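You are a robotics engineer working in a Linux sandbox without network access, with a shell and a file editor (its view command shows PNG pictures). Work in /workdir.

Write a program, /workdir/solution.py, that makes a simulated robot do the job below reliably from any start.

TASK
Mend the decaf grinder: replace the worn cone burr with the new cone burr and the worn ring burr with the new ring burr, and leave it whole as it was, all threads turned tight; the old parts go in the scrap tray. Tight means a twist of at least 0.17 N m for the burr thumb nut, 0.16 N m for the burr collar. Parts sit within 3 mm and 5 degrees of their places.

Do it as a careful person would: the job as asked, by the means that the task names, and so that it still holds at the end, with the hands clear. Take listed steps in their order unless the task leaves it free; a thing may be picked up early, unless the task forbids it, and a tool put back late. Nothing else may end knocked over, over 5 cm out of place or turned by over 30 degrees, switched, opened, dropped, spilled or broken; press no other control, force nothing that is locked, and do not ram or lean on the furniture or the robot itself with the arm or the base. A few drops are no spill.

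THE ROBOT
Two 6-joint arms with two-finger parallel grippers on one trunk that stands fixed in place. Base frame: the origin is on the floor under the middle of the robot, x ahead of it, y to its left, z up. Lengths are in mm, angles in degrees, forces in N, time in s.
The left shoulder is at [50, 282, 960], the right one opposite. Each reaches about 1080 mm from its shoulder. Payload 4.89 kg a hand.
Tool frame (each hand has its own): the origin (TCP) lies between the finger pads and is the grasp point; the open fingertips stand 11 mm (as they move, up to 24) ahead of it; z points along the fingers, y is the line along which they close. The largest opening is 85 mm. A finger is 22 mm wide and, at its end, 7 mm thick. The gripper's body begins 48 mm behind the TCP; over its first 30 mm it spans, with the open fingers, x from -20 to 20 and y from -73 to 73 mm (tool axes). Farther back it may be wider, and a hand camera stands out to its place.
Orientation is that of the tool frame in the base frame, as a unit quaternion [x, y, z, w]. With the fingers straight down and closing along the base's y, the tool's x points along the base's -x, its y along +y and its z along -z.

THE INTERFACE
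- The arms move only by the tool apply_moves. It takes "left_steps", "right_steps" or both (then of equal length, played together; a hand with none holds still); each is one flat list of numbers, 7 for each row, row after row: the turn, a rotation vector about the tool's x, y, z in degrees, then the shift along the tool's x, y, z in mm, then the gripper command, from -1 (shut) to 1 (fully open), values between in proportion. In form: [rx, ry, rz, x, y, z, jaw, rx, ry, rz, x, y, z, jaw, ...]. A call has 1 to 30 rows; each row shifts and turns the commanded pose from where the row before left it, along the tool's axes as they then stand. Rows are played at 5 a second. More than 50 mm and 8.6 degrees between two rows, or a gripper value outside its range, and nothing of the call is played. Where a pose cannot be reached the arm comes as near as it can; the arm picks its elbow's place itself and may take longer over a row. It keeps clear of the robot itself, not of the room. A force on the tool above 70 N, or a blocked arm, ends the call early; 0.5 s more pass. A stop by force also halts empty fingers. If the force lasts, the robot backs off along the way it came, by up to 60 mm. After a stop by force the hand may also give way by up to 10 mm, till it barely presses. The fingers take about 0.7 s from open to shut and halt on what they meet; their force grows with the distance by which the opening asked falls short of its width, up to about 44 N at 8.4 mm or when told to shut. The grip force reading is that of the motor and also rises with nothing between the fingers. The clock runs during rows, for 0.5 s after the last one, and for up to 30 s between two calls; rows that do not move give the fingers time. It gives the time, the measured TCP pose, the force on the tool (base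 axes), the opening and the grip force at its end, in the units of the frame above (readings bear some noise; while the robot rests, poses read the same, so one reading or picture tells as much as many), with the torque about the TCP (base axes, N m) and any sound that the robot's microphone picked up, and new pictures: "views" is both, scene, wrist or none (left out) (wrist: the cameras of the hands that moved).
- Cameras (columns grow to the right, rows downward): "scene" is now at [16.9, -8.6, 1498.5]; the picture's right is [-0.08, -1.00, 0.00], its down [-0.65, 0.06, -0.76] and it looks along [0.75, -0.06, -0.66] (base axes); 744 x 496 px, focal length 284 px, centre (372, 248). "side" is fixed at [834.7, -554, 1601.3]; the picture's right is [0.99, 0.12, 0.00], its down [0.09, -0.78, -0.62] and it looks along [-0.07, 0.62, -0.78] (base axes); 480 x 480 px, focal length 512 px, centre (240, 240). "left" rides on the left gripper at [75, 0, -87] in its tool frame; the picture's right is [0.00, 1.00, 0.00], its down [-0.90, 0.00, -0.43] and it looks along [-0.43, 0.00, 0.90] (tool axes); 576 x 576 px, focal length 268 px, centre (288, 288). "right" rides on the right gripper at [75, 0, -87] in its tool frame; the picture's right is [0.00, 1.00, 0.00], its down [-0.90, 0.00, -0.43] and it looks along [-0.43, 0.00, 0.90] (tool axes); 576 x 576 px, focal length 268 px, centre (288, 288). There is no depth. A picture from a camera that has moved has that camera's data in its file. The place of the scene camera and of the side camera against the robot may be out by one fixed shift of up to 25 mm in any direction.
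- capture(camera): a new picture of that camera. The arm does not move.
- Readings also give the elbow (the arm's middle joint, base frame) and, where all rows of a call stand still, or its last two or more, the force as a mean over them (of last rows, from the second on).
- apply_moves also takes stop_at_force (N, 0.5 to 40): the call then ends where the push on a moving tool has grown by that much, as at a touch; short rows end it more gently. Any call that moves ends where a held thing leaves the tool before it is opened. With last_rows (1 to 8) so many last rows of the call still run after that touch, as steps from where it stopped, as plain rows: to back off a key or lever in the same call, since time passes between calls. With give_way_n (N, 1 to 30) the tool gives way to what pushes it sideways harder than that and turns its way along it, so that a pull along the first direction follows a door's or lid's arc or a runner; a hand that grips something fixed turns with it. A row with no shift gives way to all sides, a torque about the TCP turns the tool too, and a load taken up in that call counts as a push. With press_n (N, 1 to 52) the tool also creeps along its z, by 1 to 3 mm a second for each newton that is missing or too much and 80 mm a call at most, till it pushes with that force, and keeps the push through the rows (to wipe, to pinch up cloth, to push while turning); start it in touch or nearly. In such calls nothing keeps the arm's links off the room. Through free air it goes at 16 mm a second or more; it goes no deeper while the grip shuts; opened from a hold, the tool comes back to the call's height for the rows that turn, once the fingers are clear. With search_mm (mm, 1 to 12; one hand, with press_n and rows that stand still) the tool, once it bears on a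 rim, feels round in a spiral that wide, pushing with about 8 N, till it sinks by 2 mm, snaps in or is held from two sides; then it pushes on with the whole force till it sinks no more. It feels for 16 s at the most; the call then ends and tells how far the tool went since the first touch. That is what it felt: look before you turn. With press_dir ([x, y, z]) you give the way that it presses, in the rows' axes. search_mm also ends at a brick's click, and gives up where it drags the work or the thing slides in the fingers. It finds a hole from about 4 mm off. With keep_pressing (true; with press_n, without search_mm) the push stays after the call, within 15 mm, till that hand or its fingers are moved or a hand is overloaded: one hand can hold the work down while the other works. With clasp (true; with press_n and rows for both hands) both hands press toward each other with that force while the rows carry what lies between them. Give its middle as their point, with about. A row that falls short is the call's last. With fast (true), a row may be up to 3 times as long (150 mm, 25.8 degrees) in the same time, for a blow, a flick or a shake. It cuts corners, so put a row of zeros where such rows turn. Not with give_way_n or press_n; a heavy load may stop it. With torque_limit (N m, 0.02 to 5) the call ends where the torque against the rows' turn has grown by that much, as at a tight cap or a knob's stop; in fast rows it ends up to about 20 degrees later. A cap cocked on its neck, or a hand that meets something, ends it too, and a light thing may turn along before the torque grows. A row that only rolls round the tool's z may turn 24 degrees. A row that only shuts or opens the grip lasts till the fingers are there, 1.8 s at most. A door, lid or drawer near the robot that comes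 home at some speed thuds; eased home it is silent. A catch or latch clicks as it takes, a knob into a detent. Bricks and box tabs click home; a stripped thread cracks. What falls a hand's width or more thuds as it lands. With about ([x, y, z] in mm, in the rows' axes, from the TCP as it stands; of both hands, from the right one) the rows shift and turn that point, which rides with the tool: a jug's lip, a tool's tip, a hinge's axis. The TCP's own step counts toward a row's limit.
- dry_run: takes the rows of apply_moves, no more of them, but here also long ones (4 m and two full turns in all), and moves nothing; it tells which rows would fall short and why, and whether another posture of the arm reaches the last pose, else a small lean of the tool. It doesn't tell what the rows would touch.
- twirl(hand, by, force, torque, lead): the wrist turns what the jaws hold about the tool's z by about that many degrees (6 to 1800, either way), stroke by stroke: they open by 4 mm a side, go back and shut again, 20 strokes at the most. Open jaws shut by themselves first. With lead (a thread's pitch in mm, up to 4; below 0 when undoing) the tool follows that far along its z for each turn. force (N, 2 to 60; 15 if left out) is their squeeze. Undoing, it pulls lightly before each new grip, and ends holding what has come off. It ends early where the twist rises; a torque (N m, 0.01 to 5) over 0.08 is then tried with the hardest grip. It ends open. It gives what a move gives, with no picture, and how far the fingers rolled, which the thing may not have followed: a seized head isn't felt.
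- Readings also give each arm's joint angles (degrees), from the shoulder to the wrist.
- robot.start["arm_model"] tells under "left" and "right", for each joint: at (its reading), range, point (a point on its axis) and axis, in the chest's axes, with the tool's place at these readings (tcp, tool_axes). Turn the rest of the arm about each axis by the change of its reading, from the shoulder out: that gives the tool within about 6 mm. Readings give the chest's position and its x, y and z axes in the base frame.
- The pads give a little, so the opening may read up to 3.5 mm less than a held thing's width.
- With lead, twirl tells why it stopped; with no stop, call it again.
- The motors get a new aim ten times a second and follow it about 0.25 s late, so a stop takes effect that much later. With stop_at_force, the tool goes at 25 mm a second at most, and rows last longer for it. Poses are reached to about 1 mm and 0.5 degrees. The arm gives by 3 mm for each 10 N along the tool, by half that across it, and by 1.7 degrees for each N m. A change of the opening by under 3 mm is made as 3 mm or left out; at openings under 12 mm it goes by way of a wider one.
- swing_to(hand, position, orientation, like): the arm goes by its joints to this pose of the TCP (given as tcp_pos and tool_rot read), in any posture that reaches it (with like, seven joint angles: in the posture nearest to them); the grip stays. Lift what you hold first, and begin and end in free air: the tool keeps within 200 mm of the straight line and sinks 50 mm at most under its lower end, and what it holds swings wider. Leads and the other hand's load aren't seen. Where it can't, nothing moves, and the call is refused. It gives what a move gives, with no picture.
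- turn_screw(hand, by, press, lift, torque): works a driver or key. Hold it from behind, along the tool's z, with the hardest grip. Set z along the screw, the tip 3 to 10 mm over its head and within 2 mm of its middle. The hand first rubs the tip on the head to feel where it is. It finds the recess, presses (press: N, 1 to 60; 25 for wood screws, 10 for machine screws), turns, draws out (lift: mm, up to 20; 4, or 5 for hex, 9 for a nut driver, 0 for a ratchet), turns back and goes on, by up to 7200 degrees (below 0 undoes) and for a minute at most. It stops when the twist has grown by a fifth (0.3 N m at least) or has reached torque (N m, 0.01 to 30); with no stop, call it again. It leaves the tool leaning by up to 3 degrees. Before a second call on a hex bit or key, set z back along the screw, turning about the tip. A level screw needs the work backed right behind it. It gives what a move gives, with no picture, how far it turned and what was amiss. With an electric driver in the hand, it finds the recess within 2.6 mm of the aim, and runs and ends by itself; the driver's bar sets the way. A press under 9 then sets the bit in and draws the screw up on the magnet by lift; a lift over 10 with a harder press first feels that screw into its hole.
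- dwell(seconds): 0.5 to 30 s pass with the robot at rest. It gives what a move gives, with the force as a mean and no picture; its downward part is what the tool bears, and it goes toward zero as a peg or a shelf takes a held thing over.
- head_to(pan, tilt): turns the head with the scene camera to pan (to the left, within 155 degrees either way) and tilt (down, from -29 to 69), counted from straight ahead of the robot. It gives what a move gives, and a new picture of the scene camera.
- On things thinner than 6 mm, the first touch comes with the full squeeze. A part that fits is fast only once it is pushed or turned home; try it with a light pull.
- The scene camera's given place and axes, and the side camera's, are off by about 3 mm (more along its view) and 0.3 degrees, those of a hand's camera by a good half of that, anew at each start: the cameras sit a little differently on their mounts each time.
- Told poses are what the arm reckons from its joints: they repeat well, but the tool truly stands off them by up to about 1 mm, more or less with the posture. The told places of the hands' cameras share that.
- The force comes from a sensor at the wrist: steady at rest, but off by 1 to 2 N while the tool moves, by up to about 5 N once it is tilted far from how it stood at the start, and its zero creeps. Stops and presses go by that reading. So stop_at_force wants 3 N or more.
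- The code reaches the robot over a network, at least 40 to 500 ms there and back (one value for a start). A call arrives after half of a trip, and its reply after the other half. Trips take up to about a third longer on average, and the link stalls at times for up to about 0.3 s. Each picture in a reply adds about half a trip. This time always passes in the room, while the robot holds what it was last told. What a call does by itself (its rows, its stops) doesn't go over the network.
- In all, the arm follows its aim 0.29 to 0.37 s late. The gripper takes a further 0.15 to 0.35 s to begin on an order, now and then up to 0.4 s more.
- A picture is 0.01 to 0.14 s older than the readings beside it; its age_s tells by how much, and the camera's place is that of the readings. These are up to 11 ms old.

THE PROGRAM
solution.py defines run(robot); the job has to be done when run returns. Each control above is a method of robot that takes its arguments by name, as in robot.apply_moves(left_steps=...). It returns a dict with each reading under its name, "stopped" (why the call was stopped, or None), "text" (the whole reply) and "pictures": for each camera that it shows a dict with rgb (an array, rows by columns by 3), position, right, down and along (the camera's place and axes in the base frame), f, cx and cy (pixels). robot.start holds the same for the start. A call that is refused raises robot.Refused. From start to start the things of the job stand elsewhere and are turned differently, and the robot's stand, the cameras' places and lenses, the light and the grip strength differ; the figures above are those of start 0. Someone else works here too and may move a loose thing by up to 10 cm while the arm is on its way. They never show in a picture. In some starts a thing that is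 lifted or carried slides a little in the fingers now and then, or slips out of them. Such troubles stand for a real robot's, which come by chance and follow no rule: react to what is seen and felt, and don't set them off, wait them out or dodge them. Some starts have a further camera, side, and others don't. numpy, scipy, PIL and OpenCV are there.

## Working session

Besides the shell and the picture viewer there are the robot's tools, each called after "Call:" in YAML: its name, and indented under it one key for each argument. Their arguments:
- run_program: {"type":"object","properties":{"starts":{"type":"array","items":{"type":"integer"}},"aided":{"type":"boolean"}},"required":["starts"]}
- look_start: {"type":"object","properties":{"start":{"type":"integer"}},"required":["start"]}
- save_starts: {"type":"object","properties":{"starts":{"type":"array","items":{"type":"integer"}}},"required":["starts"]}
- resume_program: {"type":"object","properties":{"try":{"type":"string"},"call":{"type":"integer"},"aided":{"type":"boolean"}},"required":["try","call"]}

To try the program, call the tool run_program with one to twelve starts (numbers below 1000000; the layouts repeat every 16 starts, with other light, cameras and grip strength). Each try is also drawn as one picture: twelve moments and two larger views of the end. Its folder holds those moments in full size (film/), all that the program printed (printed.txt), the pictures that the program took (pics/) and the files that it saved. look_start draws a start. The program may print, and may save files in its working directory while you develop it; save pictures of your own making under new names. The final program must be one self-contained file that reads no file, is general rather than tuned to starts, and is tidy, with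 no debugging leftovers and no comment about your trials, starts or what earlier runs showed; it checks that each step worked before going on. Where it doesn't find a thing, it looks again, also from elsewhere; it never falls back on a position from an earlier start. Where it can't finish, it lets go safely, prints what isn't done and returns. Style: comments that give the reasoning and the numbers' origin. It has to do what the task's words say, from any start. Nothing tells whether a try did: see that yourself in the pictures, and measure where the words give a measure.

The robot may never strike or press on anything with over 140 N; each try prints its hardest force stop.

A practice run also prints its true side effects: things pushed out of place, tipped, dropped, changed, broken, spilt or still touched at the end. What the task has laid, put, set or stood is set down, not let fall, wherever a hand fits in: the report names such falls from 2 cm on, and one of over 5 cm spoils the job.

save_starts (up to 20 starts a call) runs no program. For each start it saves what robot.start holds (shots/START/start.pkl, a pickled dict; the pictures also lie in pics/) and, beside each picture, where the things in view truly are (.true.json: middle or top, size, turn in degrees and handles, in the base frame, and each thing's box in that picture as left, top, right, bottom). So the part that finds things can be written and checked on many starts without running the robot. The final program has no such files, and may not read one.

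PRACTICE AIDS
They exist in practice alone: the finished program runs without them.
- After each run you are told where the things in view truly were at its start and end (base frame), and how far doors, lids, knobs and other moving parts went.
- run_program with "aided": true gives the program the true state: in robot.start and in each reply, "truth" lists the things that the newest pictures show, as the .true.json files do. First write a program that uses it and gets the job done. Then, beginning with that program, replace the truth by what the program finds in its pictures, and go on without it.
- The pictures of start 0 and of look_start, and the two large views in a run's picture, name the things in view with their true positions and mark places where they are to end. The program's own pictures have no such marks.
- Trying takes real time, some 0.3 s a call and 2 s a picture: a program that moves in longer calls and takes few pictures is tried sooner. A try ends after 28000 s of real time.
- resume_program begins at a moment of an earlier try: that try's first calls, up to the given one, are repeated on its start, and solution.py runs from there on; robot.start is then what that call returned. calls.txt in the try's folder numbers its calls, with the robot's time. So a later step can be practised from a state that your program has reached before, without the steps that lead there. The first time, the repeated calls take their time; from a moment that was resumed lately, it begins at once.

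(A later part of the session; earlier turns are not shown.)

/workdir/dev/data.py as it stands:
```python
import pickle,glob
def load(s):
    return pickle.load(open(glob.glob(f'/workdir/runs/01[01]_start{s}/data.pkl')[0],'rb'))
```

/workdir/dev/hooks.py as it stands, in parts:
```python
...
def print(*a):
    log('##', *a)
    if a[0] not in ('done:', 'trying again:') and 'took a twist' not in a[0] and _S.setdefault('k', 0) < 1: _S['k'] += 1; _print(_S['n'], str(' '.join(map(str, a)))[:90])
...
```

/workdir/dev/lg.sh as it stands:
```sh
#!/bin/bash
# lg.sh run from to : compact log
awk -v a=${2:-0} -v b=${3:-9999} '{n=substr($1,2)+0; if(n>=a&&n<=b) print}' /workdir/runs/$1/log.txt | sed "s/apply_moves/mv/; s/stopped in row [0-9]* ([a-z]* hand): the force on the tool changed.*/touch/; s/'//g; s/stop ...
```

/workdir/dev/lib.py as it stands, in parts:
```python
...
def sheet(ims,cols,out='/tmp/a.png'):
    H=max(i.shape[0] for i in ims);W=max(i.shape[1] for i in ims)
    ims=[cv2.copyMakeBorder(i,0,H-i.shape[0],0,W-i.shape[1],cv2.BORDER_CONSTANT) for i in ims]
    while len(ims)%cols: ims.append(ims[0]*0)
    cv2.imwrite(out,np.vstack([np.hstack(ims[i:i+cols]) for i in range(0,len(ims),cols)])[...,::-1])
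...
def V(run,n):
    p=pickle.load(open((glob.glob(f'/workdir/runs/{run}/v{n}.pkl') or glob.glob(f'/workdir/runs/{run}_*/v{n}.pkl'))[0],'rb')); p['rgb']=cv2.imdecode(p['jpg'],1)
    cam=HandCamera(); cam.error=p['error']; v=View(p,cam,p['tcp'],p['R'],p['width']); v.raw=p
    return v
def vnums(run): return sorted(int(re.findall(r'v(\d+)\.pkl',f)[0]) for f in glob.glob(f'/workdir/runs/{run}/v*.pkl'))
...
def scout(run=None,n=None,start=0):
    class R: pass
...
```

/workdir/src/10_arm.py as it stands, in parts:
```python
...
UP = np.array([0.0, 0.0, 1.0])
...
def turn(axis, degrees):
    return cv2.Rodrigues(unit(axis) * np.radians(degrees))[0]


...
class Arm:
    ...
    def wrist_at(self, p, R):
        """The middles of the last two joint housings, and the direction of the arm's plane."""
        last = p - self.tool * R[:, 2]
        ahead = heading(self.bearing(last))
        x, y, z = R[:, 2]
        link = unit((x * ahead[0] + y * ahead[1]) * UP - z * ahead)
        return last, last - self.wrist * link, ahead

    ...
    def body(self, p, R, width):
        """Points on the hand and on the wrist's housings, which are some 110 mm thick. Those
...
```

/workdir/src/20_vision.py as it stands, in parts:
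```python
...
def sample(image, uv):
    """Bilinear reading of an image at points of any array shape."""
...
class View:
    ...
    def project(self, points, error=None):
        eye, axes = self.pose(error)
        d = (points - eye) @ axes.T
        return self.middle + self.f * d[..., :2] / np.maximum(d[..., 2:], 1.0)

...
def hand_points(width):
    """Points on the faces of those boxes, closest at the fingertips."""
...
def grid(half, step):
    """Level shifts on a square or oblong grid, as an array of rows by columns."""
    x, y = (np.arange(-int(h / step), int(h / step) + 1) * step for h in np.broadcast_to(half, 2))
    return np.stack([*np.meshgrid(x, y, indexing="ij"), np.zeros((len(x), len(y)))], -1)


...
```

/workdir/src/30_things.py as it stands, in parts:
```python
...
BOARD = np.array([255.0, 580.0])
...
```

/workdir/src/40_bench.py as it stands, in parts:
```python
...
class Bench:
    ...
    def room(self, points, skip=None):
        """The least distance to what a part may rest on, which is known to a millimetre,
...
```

```bash
cd /workdir; W=200 dev/lg.sh 023_start66 90 511 | grep -v "out of reach" | head -60
```

```text
[91 t329] pick collar w 58.7 [ 0.3 0. 28.7] pivot 0.0
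[97 t338] DROP collar hand [764.3 151.6 964.8] true [751.0, 200.0, 802.0] y9.0 t90
[97 t338] ## trying again: the collar slipped out of the fingers
[104 t350] inspect collar near [764.1 151.9 790.9] 0.22 [0.25, 0.2, 0.15] 
[110 t384] candidates collar [[658.0, 374.0, 773.0], [812.0, 376.0, 773.0], [800.0, 16.0, 858.0], [735.0, 189.0, 785.0]] true [751.0, 200.0, 802.0] y9.0 t90
[117 t427] inspect collar near [657.8 373.7 772.9] 0.21 [0.22, 0.19, 0.17] 
[123 t461] inspect collar near [812. 376.3 772.9] 0.26 [0.25, 0.23, 0.2] 
[129 t504] inspect collar near [799.6 16.4 857.9] 0.47 [0.59, 0.55, 0.54] 
[136 t548] inspect collar near [735.4 188.9 784.9] 0.70 [0.77, 0.67, 0.35] [751.5 200.7 801.9] tilt 91 true [751.0, 200.0, 802.0] y9.0 t90
[136 t548] plan collar -> board by left span None [ 6.4 0. 26.8] pivot -40.0 to [764.1 151.9 771.9] tilt 0
[138 t556] is_bare [764.1 151.9 771.9] True
[141 t563] shift pick [-0.6 -0.9 0. ] 0.84
[143 t567] mv {saf6} [752.7, 173.8, 831.7] F [0.7, -1.0, -0.6] T 0.05 w 74.9 | touch
[145 t569] ## trying again: the fingers did not close on the collar
[152 t581] inspect collar near [750.9 199.8 801.9] 0.68 [0.83, 0.73, 0.4] [751.3 200.5 801.4] tilt 90 true [751.0, 200.0, 802.0] y9.0 t90
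[152 t581] plan collar -> board by left span None [ 6.4 0. 26.8] pivot -40.0 to [764.1 151.9 771.9] tilt 0
[154 t589] is_bare [764.1 151.9 771.9] True
[157 t597] shift pick [ 0. -0.6 0. ] 0.84
[161 t603] mv {saf6} [753.6, 174.2, 830.3] F [0.3, 0.5, 1.4] T 0.0 w 74.9 | touch
[163 t606] ## trying again: the fingers did not close on the collar
[170 t617] inspect collar near [751.3 199.9 801.4] 0.57 [0.83, 0.82, 0.79] [751.4 200.7 801.6] tilt 90 true [751.0, 200.0, 802.0] y9.0 t90
[176 t659] candidates collar [[800.0, 16.0, 858.0], [809.0, 392.0, 773.0], [737.0, 187.0, 785.0], [896.0, 201.0, 785.0]] true [751.0, 200.0, 802.0] y9.0 t90
[182 t702] inspect collar near [799.6 16.4 857.9] 0.49 [0.6, 0.55, 0.54] 
[188 t744] inspect collar near [808.5 392.5 772.9] 0.26 [0.25, 0.2, 0.15] 
[198 t782] inspect collar near [737.3 186.8 784.9] 0.55 [0.8, 0.79, 0.67] [751.5 200.7 801.7] tilt 91 true [751.0, 200.0, 802.0] y9.0 t90
[206 t827] inspect collar near [895.9 201.3 784.9] 0.16 [0.2, 0.19, 0.18] 
[206 t827] plan collar -> board by left span None [ 6.4 0. 26.8] pivot -40.0 to [764.1 151.9 771.9] tilt 0
[208 t853] is_bare [764.1 151.9 771.9] True
[211 t861] shift pick [-0.3 -0.6 0. ] 0.86
[217 t870] mv {saf6} [753.6, 174.4, 830.6] F [1.3, -0.7, -0.6] T 0.11 w 74.9 | touch
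[219 t872] ## trying again: the fingers did not close on the collar
[226 t884] inspect collar near [751.1 200.1 801.6] 0.47 [0.82, 0.82, 0.75] 
[232 t926] candidates collar [[800.0, 16.0, 858.0], [809.0, 392.0, 773.0], [645.0, 412.0, 773.0], [896.0, 201.0, 785.0]] true [751.0, 200.0, 802.0] y9.0 t90
[238 t969] inspect collar near [799.6 16.4 857.9] 0.47 [0.58, 0.58, 0.54] 
[244 t1011] inspect collar near [808.5 392.5 772.9] 0.23 [0.21, 0.21, 0.18] 
[250 t1045] inspect collar near [645.1 412.2 772.9] 0.22 [0.21, 0.2, 0.2] 
[257 t1080] inspect collar near [895.9 201.3 784.9] 0.19 [0.23, 0.18, 0.18] 
[266 t1118] candidates collar [[748.0, 201.0, 802.0], [794.0, 9.0, 861.0], [842.0, 431.0, 773.0], [881.0, -333.0, 773.0]] true [751.0, 200.0, 802.0] y9.0 t90
[274 t1163] inspect collar near [748.5 201.3 801.7] 0.47 [0.82, 0.81, 0.78] 
[280 t1206] inspect collar near [793.6 8.9 860.9] 0.50 [0.62, 0.59, 0.58] [798.3 16.8 860.4] tilt 0 true [751.0, 200.0, 802.0] y9.0 t90
[287 t1248] inspect collar near [841.9 431.3 772.9] 0.22 [0.22, 0.21, 0.21] 
[294 t1282] inspect collar near [ 881.3 -332.5 772.9] 0.20 [0.22, 0.2, 0.18] 
[307 t1325] candidates collar [[955.0, -223.0, 773.0], [800.0, 16.0, 858.0], [646.0, -78.0, 773.0], [770.0, 196.0, 785.0]] true [751.0, 200.0, 802.0] y9.0 t90
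[318 t1376] inspect collar near [ 955.1 -223. 772.9] 0.18 [0.22, 0.17, 0.17] 
[326 t1423] inspect collar near [799.6 16.4 857.9] 0.45 [0.57, 0.55, 0.55] 
[333 t1466] inspect collar near [646. -78.1 772.9] 0.22 [0.24, 0.23, 0.21] 
[340 t1498] inspect collar near [769.6 195.7 784.9] 0.47 [0.83, 0.81, 0.73] 
[344 t1526] gauge collar -2.51 q 0.36 true [751.0, 200.0, 802.0] y9.0 t90
[346 t1529] gauge collar -0.74 q 0.36 true [751.0, 200.0, 802.0] y9.0 t90
[348 t1535] gauge collar -2.04 q 0.40 true [751.0, 200.0, 802.0] y9.0 t90
[354 t1543] inspect collar near [798.3 16.8 860.4] 0.48 [0.57, 0.55, 0.54] 
[360 t1586] candidates collar [[749.0, 209.0, 790.0], [794.0, 13.0, 861.0], [734.0, 197.0, 785.0], [750.0, -200.0, 789.0]] true [751.0, 200.0, 802.0] y9.0 t90
[366 t1628] inspect collar near [748.6 209. 789.7] 0.42 [0.79, 0.76, 0.7] 
[372 t1670] inspect collar near [793.6 13.4 860.9] 0.48 [0.59, 0.55, 0.54] 
[379 t1714] inspect collar near [733.6 197. 784.9] 0.46 [0.81, 0.81, 0.72] 
[387 t1760] inspect collar near [ 749.8 -199.8 788.9] 0.32 [0.36, 0.33, 0.32] 
[399 t1810] candidates collar [[749.0, 201.0, 802.0], [794.0, 8.0, 861.0], [842.0, 431.0, 773.0], [876.0, -322.0, 773.0]] true [751.0, 200.0, 802.0] y9.0 t90
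[408 t1856] inspect collar near [749.5 201.3 801.7] 0.45 [0.81, 0.81, 0.81] 
[414 t1899] inspect collar near [793.8 7.8 860.9] 0.46 [0.59, 0.57, 0.57] 
[421 t1942] inspect collar near [841.9 431.3 772.9] 0.21 [0.22, 0.21, 0.21] 
```

```bash
cd /workdir/dev; cat > t27.py <<'E'
from lib import *
run='023_start66'; sn=max(int(re.findall(r'state(\d+)',f)[0]) for f in glob.glob(f'/workdir/runs/{run}/state*'))
m=scout(run,sn,2); arm=m.arms[0]; b=m.bench; part=b.parts[0]; part.fitted=False
v=V(run,141); print(v.tcp,v.tool, v.eye)
p=np.array([753.6,174.4,830.6]); R=v.tool
last,wrist,ahead=arm.wrist_at(p,R); f=wrist+arm.side*arm.offset*np.array([-ahead[1],ahead[0],0])
H=p+hand_points(75)@R.T; print(last,wrist,f,np.linalg.norm(H[hand_points(75)[:,2]>-126]-f,axis=1).min())
print(b.room(arm.body(p,R,75),part), b.grinder, b.grinder_yaw)
print(cv2.imwrite('/tmp/a.png',np.hstack([v.rgb,V(run,136).rgb])[...,::-1]))
E
python t27.py; grep "^\[143\|^\[161\|^\[217" ../runs/023_start66/log.txt | cut -c1-400; sed -n 139,146p ../runs/023_start66/calls.txt
```

```text
[755.6 159.3 843.7] [[-0.17  0.98 -0.07]
 [ 0.62  0.17  0.77]
 [ 0.77  0.09 -0.64]] [750.   135.11 955.47]
[771.01 -11.52 984.6 ] [ 689.99   21.18 1033.23] [ 740.14  145.47 1033.23] 45.21095565789163
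(np.float64(7.846221578611291), np.float64(10.39210986326729)) [799.62  16.36 771.89] -97.2593591872932
True
[143 t567]     apply_moves {'stop_at_force': 6} [752.7, 173.8, 831.7] F [0.7, -1.0, -0.6] T 0.05 w 74.9 | stopped in row 8 (left hand): the force on the tool changed by as much | 
[161 t603]     apply_moves {'stop_at_force': 6} [753.6, 174.2, 830.3] F [0.3, 0.5, 1.4] T 0.0 w 74.9 | stopped in row 8 (left hand): the force on the tool changed by as much | 
[217 t870]     apply_moves {'stop_at_force': 6} [753.6, 174.4, 830.6] F [1.3, -0.7, -0.6] T 0.11 w 74.9 | stopped in row 8 (left hand): the force on the tool changed by as much | 
139 561.2 s apply_moves
140 562.7 s apply_moves
141 562.9 s capture
142 564.4 s apply_moves
143 566.6 s apply_moves
144 567.7 s apply_moves
145 569.1 s apply_moves
146 570.6 s apply_moves[ WARN:0@0.371] global loadsave.cpp:1063 imwrite_ Unsupported depth image for selected encoder is fallbacked to CV_8U.
```

View /tmp/a.png

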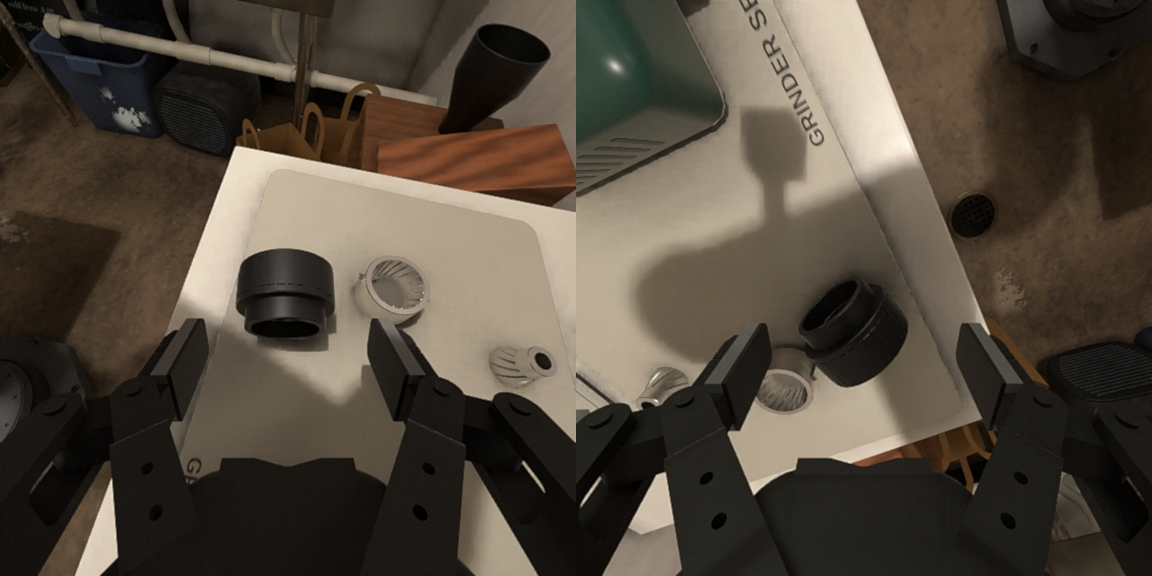

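```bash
cd /workdir; grep -n "DROP\|##" runs/023_start67/log.txt | cut -c1-170 | head -30; W=190 dev/lg.sh 023_start67 150 420 | grep -v "out of reach\|twirl" | tail -52
```

```text
12:[71 t191] ## done: find the grinder and the new burrs
22:[96 t325] DROP collar hand [795.1 -53.2 968.1] true [806.0, -75.0, 791.0] y105.0 t180
23:[96 t325] ## trying again: the collar slipped out of the fingers
41:[149 t457] ## done: take the collar off
53:[179 t505] ## done: take the worn ring burr out
65:[213 t741] DROP nut hand [783.2 -28.4 965.2] true [829.0, -78.0, 786.0] y58.0 t139
66:[213 t741] ## trying again: the nut slipped out of the fingers
76:[271 t982] ## trying again: the fingers did not close on the nut
94:[358 t1294] ## trying again: the fingers did not close on the nut
99:[381 t1350] ## trying again: the fingers did not close on the nut
104:[403 t1406] ## trying again: the fingers did not close on the nut
109:[426 t1462] ## trying again: the fingers did not close on the nut
114:[446 t1515] ## trying again: the fingers did not close on the nut
119:[467 t1568] ## trying again: the fingers did not close on the nut
124:[493 t1626] ## trying again: the fingers did not close on the nut
129:[516 t1679] ## trying again: the fingers did not close on the nut
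134:[537 t1732] ## trying again: the fingers did not close on the nut
139:[563 t1789] ## trying again: the fingers did not close on the nut
146:[598 t1915] ## trying again: the fingers did not close on the nut
151:[619 t1965] ## trying again: the fingers did not close on the nut
156:[635 t2010] ## trying again: the nut is no longer where it was
166:[687 t2252] ## trying again: the nut is no longer where it was
186:[825 t2865] ## trying again: the nut is no longer where it was
208:[995 t3609] ## stopping: the nut was not found where a hand can take it
209:[995 t3609] ## not done: take the nut off; take the worn cone burr out; fit the new cone burr; screw the nut tight; fit the new ring burr; screw the collar tight; hav
[179 t505] ## done: take the worn ring burr out
[179 t505] ===== deliver nut board
[182 t509] shift check_grinder [ 0.5 -0.2 0. ] 0.99
[182 t509] plan nut -> board by right span None [ 0. 0. 27.1] pivot 0.0 to [747. 35.1 773.2] tilt 0
[184 t512] is_bare [747. 35.1 773.2] True
[194 t592] gauge nut 2.83 q 0.74 true [864.0, -178.0, 884.0] y96.0 t0
[198 t658] gauge nut 5.07 q 0.78 true [864.0, -178.0, 887.0] y95.0 t0
[207 t733] pick nut w 24.8 [ 0.5 0. 27.1] pivot 0.0
[209 t736] mv {} [782.7, -27.9, 935.0] F [0.3, 0.2, -0.1] T -0.02 w 37.6 | | heard: thud
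[213 t741] DROP nut hand [783.2 -28.4 965.2] true [829.0, -78.0, 786.0] y58.0 t139
[213 t741] ## trying again: the nut slipped out of the fingers
[220 t752] inspect nut near [782.8 -28.6 780.7] 0.37 [0.41, 0.38, 0.34] 
[226 t783] candidates nut [[685.0, 218.0, 774.0], [695.0, 236.0, 774.0], [816.0, -311.0, 786.0], [832.0, -68.0, 786.0]] true [829.0, -78.0, 786.0] y58.0 t139
[232 t823] inspect nut near [684.6 217.7 774.2] 0.32 [0.34, 0.33, 0.33] 
[238 t856] inspect nut near [694.9 236. 773.9] 0.35 [0.35, 0.34, 0.32] 
[248 t892] inspect nut near [ 816.1 -310.6 785.9] 0.33 [0.34, 0.33, 0.32] 
[258 t930] inspect nut near [832.1 -67.6 786.2] 0.56 [0.55, 0.54, 0.54] [829.6 -76.7 786.9] tilt 138 true [829.0, -78.0, 786.0] y58.0 t139
[258 t930] plan nut -> relay by left span None [-2.8 -0. 21.3] pivot 135.0 to [752.7 40. 785.9] tilt 90
[260 t963] is_bare [752.7 40. 785.9] True
[266 t975] shift pick [-0.6 -0.3 0. ] 0.41
[271 t982] ## trying again: the fingers did not close on the nut
[280 t998] inspect nut near [829. -77. 786.9] 0.60 [0.72, 0.72, 0.71] [833.8 -76.1 781. ] tilt 177 true [833.0, -76.0, 779.0] y28.0 t180
[286 t1030] candidates nut [[834.0, -75.0, 781.0], [727.0, 221.0, 774.0], [786.0, 244.0, 774.0], [903.0, -458.0, 774.0]] true [833.0, -76.0, 779.0] y28.0 t180
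[293 t1072] inspect nut near [833.5 -75.5 780.7] 0.57 [0.72, 0.71, 0.71] [833.9 -76.8 779.7] tilt 8 true [833.0, -76.0, 779.0] y28.0 t180
[303 t1109] inspect nut near [726.6 221.3 774.2] 0.32 [0.32, 0.32, 0.32] 
[313 t1147] inspect nut near [786.3 244.5 773.9] 0.29 [0.29, 0.28, 0.25] 
[320 t1181] inspect nut near [ 902.7 -458.2 774.2] 0.29 [0.3, 0.3, 0.29] 
[320 t1181] plan nut -> relay by right span None [-0. 0. 14.1] pivot 180.0 to [747. 35.1 788.2] tilt 180
[324 t1218] is_bare [747. 35.1 788.2] True
[328 t1225] shift pick [0. 0. 0.] 0.57
[331 t1229] pick nut w 24.8 [ 0. 0. 14.3] pivot 180.0
[334 t1235] has_crept nut False [ 0. 0. 14.3] pivot 180.0 mid [746.8 35. 796.3] true [746.0, 34.0, 795.0] y99.0 t177
[335 t1238] mv {saf4} [747.0, 35.5, 802.7] F [-0.6, -0.3, 0.8] T 0.01 w 24.8 | touch
[335 t1238] lower nut True at [747. 35.1 788.2] off [-0.1 0.3 0.2]
[345 t1253] inspect nut near [746.9 35.5 780.9] 0.79 [0.77, 0.74, 0.3] [747.3 35.1 780.2] tilt 180 true [746.0, 35.0, 779.0] y99.0 t180
[345 t1253] plan nut -> relay by left span None [-2.8 0. 21.3] pivot 135.0 to [752.7 40. 785.9] tilt 90
[347 t1274] is_bare [752.7 40. 785.9] True
[352 t1285] shift pick [-3. 1.5 0. ] 0.55
[358 t1294] ## trying again: the fingers did not close on the nut
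[367 t1309] inspect nut near [744.3 36.6 780.2] 0.68 [0.75, 0.74, 0.3] [753.1 34.6 780.4] tilt 180 true [752.0, 34.0, 779.0] y97.0 t180
[367 t1309] plan nut -> relay by left span None [-2.8 0. 21.3] pivot 135.0 to [752.7 40. 785.9] tilt 90
[369 t1331] is_bare [752.7 40. 785.9] True
[374 t1341] shift pick [-3. 0.9 0. ] 0.56
[381 t1350] ## trying again: the fingers did not close on the nut
[390 t1365] inspect nut near [750.1 35.5 780.4] 0.67 [0.75, 0.72, 0.31] [759.2 32.2 780.7] tilt 180 true [758.0, 32.0, 779.0] y96.0 t180
[390 t1365] plan nut -> relay by left span None [-2.8 0. 21.3] pivot 135.0 to [752.7 40. 785.9] tilt 90
[392 t1388] is_bare [752.7 40. 785.9] True
[398 t1400] shift pick [-3. 1.5 0. ] 0.51
[403 t1406] ## trying again: the fingers did not close on the nut
[413 t1423] inspect nut near [756.2 33.7 780.7] 0.68 [0.72, 0.72, 0.3] [765.5 31.2 780.3] tilt 180 true [765.0, 31.0, 779.0] y98.0 t180
[413 t1423] plan nut -> relay by left span None [-2.8 0. 21.3] pivot 135.0 to [752.7 40. 785.9] tilt 90
[415 t1444] is_bare [752.7 40. 785.9] True
```

```bash
cd /workdir; W=190 dev/lg.sh 023_start59 196 300 | head -24; echo; W=190 dev/lg.sh 023_start60 185 260 | head -20
```

```text
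[198 t674] DROP worn cone burr hand [789.5 -90.8 978.9] true [749.0, -191.0, 788.0] y-23.0 t103
[198 t674] ## trying again: the worn cone burr slipped out of the fingers
[201 t678] best_turn tray [ 0. -0.8 0. ] 178.5 0.95
[207 t687] inspect worn cone burr near [789.2 -90.6 854.5] 0.34 [0.41, 0.34, 0.3] 
[213 t725] candidates worn cone burr [[748.0, -191.0, 787.0], [839.0, 389.0, 771.0], [753.0, 374.0, 772.0], [678.0, 313.0, 772.0]] true [749.0, -191.0, 788.0] y-23.0 t103
[219 t767] inspect worn cone burr near [ 748.5 -190.8 787.2] 0.63 [0.6, 0.6, 0.6] [ 749. -190.3 788. ] tilt 103 true [749.0, -191.0, 788.0] y-23.0 t103
[227 t810] inspect worn cone burr near [838.5 389.2 771.2] 0.33 [0.3, 0.29, 0.29] 
[233 t840] inspect worn cone burr near [752.8 373.8 772.5] 0.44 [0.45, 0.29, 0.25] 
[245 t878] inspect worn cone burr near [678. 312.7 772.5] 0.36 [0.35, 0.27, 0.23] 
[245 t878] ## trying again: there is no way to take the worn cone burr
[249 t910] best_turn tray [0. 0.8 0. ] 178.5 0.94
[255 t919] inspect worn cone burr near [ 749. -190.3 788. ] 0.53 [0.61, 0.61, 0.6] [ 749. -190.5 788.1] tilt 103 true [749.0, -191.0, 788.0] y-23.0 t103
[261 t960] candidates worn cone burr [[749.0, -190.0, 787.0], [750.0, 142.0, 784.0], [755.0, -66.0, 853.0], [828.0, -155.0, 788.0]] true [749.0, -191.0, 788.0] y-23.0 t103
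[267 t1001] inspect worn cone burr near [ 749. -190.3 787.2] 0.55 [0.61, 0.61, 0.61] [ 749.1 -190.2 787.7] tilt 103 true [749.0, -191.0, 788.0] y-23.0 t103
[275 t1044] inspect worn cone burr near [749.8 141.8 784.5] 0.38 [0.36, 0.36, 0.32] 
[282 t1076] inspect worn cone burr near [754.8 -66.4 853.2] 0.42 [0.47, 0.46, 0.45] 
[289 t1118] inspect worn cone burr near [ 827.9 -155.3 788.5] 0.35 [0.39, 0.37, 0.36] 
[289 t1118] ## done: take the worn cone burr out
[289 t1118] ===== deliver new cone burr seat
[292 t1152] shift check_grinder [0. 0. 0.] 0.99
[299 t1165] inspect new cone burr near [921.1 211.5 784.9] 0.90 [0.86] [921.2 211.6 784.7] tilt 0 true [922.0, 212.0, 785.0] y93.0 t0
[299 t1165] plan new cone burr -> relay by left span None [ 0. 0. 42.4] pivot 0.0 to [730.5 194. 771.5] tilt 0

[186 t556] DROP worn ring burr hand [ 836. -193. 971.4] true [801.0, -247.0, 788.0] y120.0 t0
[186 t556] ## trying again: the worn ring burr slipped out of the fingers
[189 t561] best_turn tray [-4.5 -2.2 0. ] 178.8 0.93
[195 t572] inspect worn ring burr near [ 836.5 -192.8 787.9] 0.26 [0.31, 0.26, 0.26] 
[201 t602] candidates worn ring burr [[800.0, -247.0, 788.0], [796.0, 99.0, 784.0], [783.0, 113.0, 785.0], [825.0, -223.0, 789.0]] true [801.0, -247.0, 788.0] y120.0 t0
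[207 t644] inspect worn ring burr near [ 799.9 -246.6 787.9] 0.76 [0.76, 0.7, 0.55] [ 799.8 -246.5 787.8] tilt 0 true [801.0, -247.0, 788.0] y120.0 t0
[207 t644] find_tabs 120.0 x1.2
[207 t644] ## trying again: there is no way to take the worn ring burr
[209 t667] best_turn tray [0. 0. 0.] 178.8 0.94
[215 t678] inspect worn ring burr near [ 799.8 -246.5 787.8] 0.66 [0.75, 0.69, 0.65] [ 799.9 -246.6 787.8] tilt 0 true [801.0, -247.0, 788.0] y120.0 t0
[215 t678] find_tabs 120.0 x1.3
[215 t678] ## done: take the worn ring burr out
[215 t678] ===== deliver nut board
[217 t683] shift check_grinder [0. 0. 0.] 0.98
[217 t683] plan nut -> board by right span None [ 0. 0. 27.1] pivot 0.0 to [ 943. -243.7 771.9] tilt 0
[219 t686] is_bare [ 943. -243.7 771.9] True
[225 t760] twirl {by: -1800, lead: -1.25, force: 25} [879.6, -59.0, 903.7] F [-0.4, -0.1, 0.0] T -0.03 w 37.2 | | rolled: -691.0 | strokes: 6
[227 t762] gauge nut 2.68 q 0.71 true [880.0, -59.0, 884.0] y-114.0 t0
[231 t833] twirl {by: -1800, lead: -1.25, force: 25} [880.4, -59.2, 905.9] F [-0.7, 0.3, -0.8] T -0.04 w 37.2 | | rolled: -720.0 | strokes: 5
[233 t834] gauge nut 4.93 q 0.74 true [880.0, -59.0, 886.0] y-115.0 t0
```

```bash
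cd /workdir
cd dev; cat > t28.py <<'E'
from lib import *
ims=[]
for s in range(56,68):
    run=f'023_start{s}'; sn=min(int(re.findall(r'state(\d+)',f)[0]) for f in glob.glob(f'/workdir/runs/{run}/state*'))
    b=scout(run,sn,0).bench; vs=[V(run,n) for n in vnums(run)[:2]]
    g=grid((280,460),2.2)[::-1,::-1]; P=b.board-12*UP+g@turn(UP,b.board_yaw).T
    im=np.zeros(g.shape[:2]+(3,)); best=np.full(g.shape[:2],1e9)
    for v in vs:
        uv=v.project(P); d=np.linalg.norm(P-v.eye,axis=-1)+1e6*(sample(v.free,uv)<0.9); m=d<best; im[m]=sample(v.rgb,uv)[m]; best=np.minimum(best,d)
    for k,c in ((50,(0,255,0)),(100,(255,0,0))):
        e=np.abs(np.max(np.abs(g[...,:2])-BOARD/2,-1)-k)<1.1; im[e]=c
    ims.append(im.astype(np.uint8))
sheet(ims,3)
E
python t28.py
```

```text
(no output)
```

View /tmp/a.png

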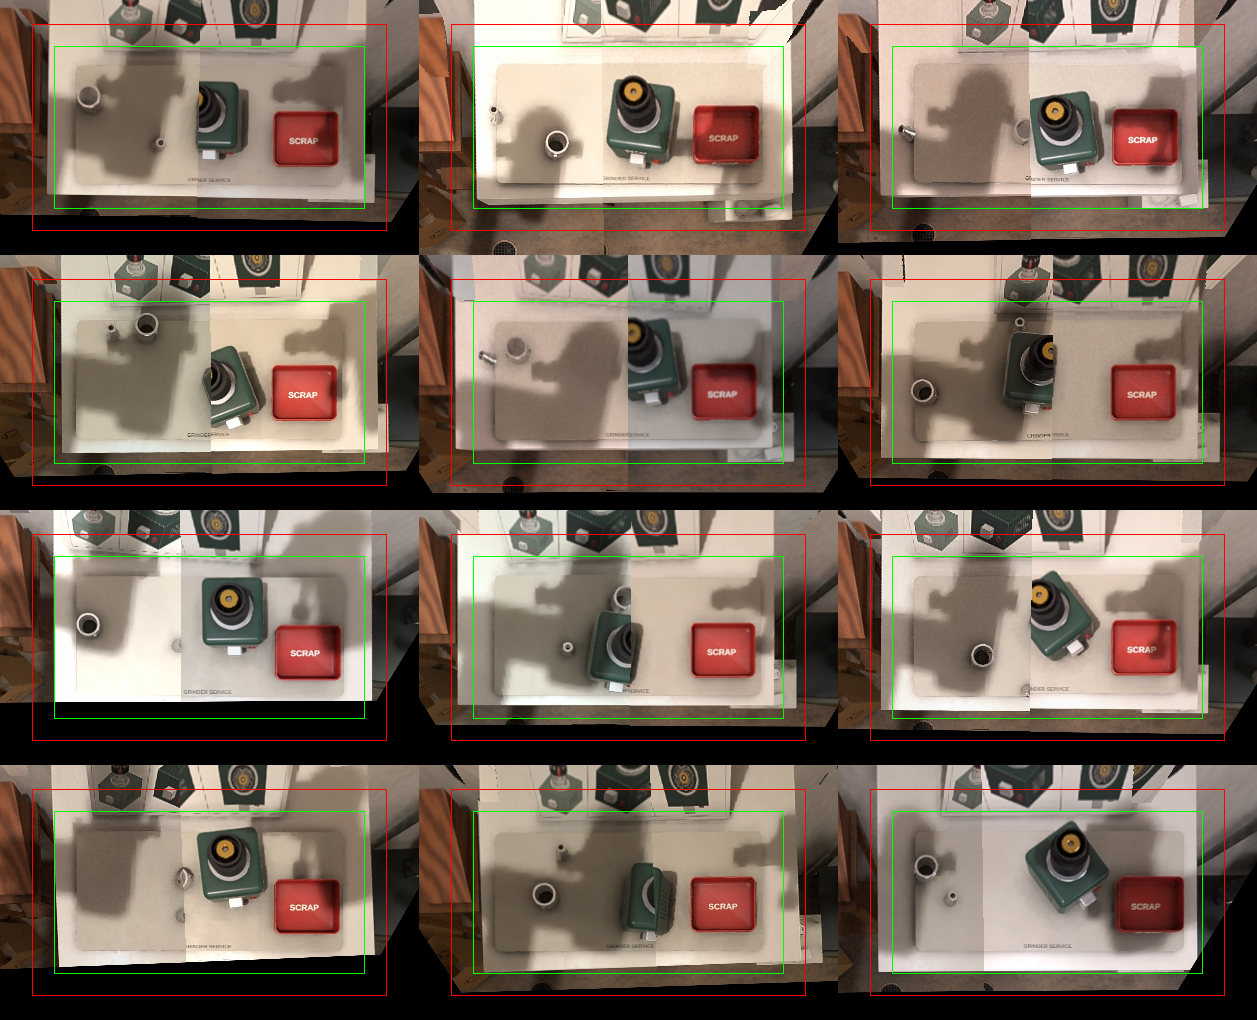

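```bash
cd /workdir/dev; sed -e "s/range(56,68)/range(52,56)/; s/023_start/020_start/; s/2\.2)\[/1.5)[/; s/(50,(0,255,0))/(28,(0,255,0))/; s/(100,(255/(65,(255/; s/<1.1/<0.75/; s/sheet(ims,3)/sheet(ims,2)/" t28.py > t28b.py; python t28b.py
```

```text
(no output)
```

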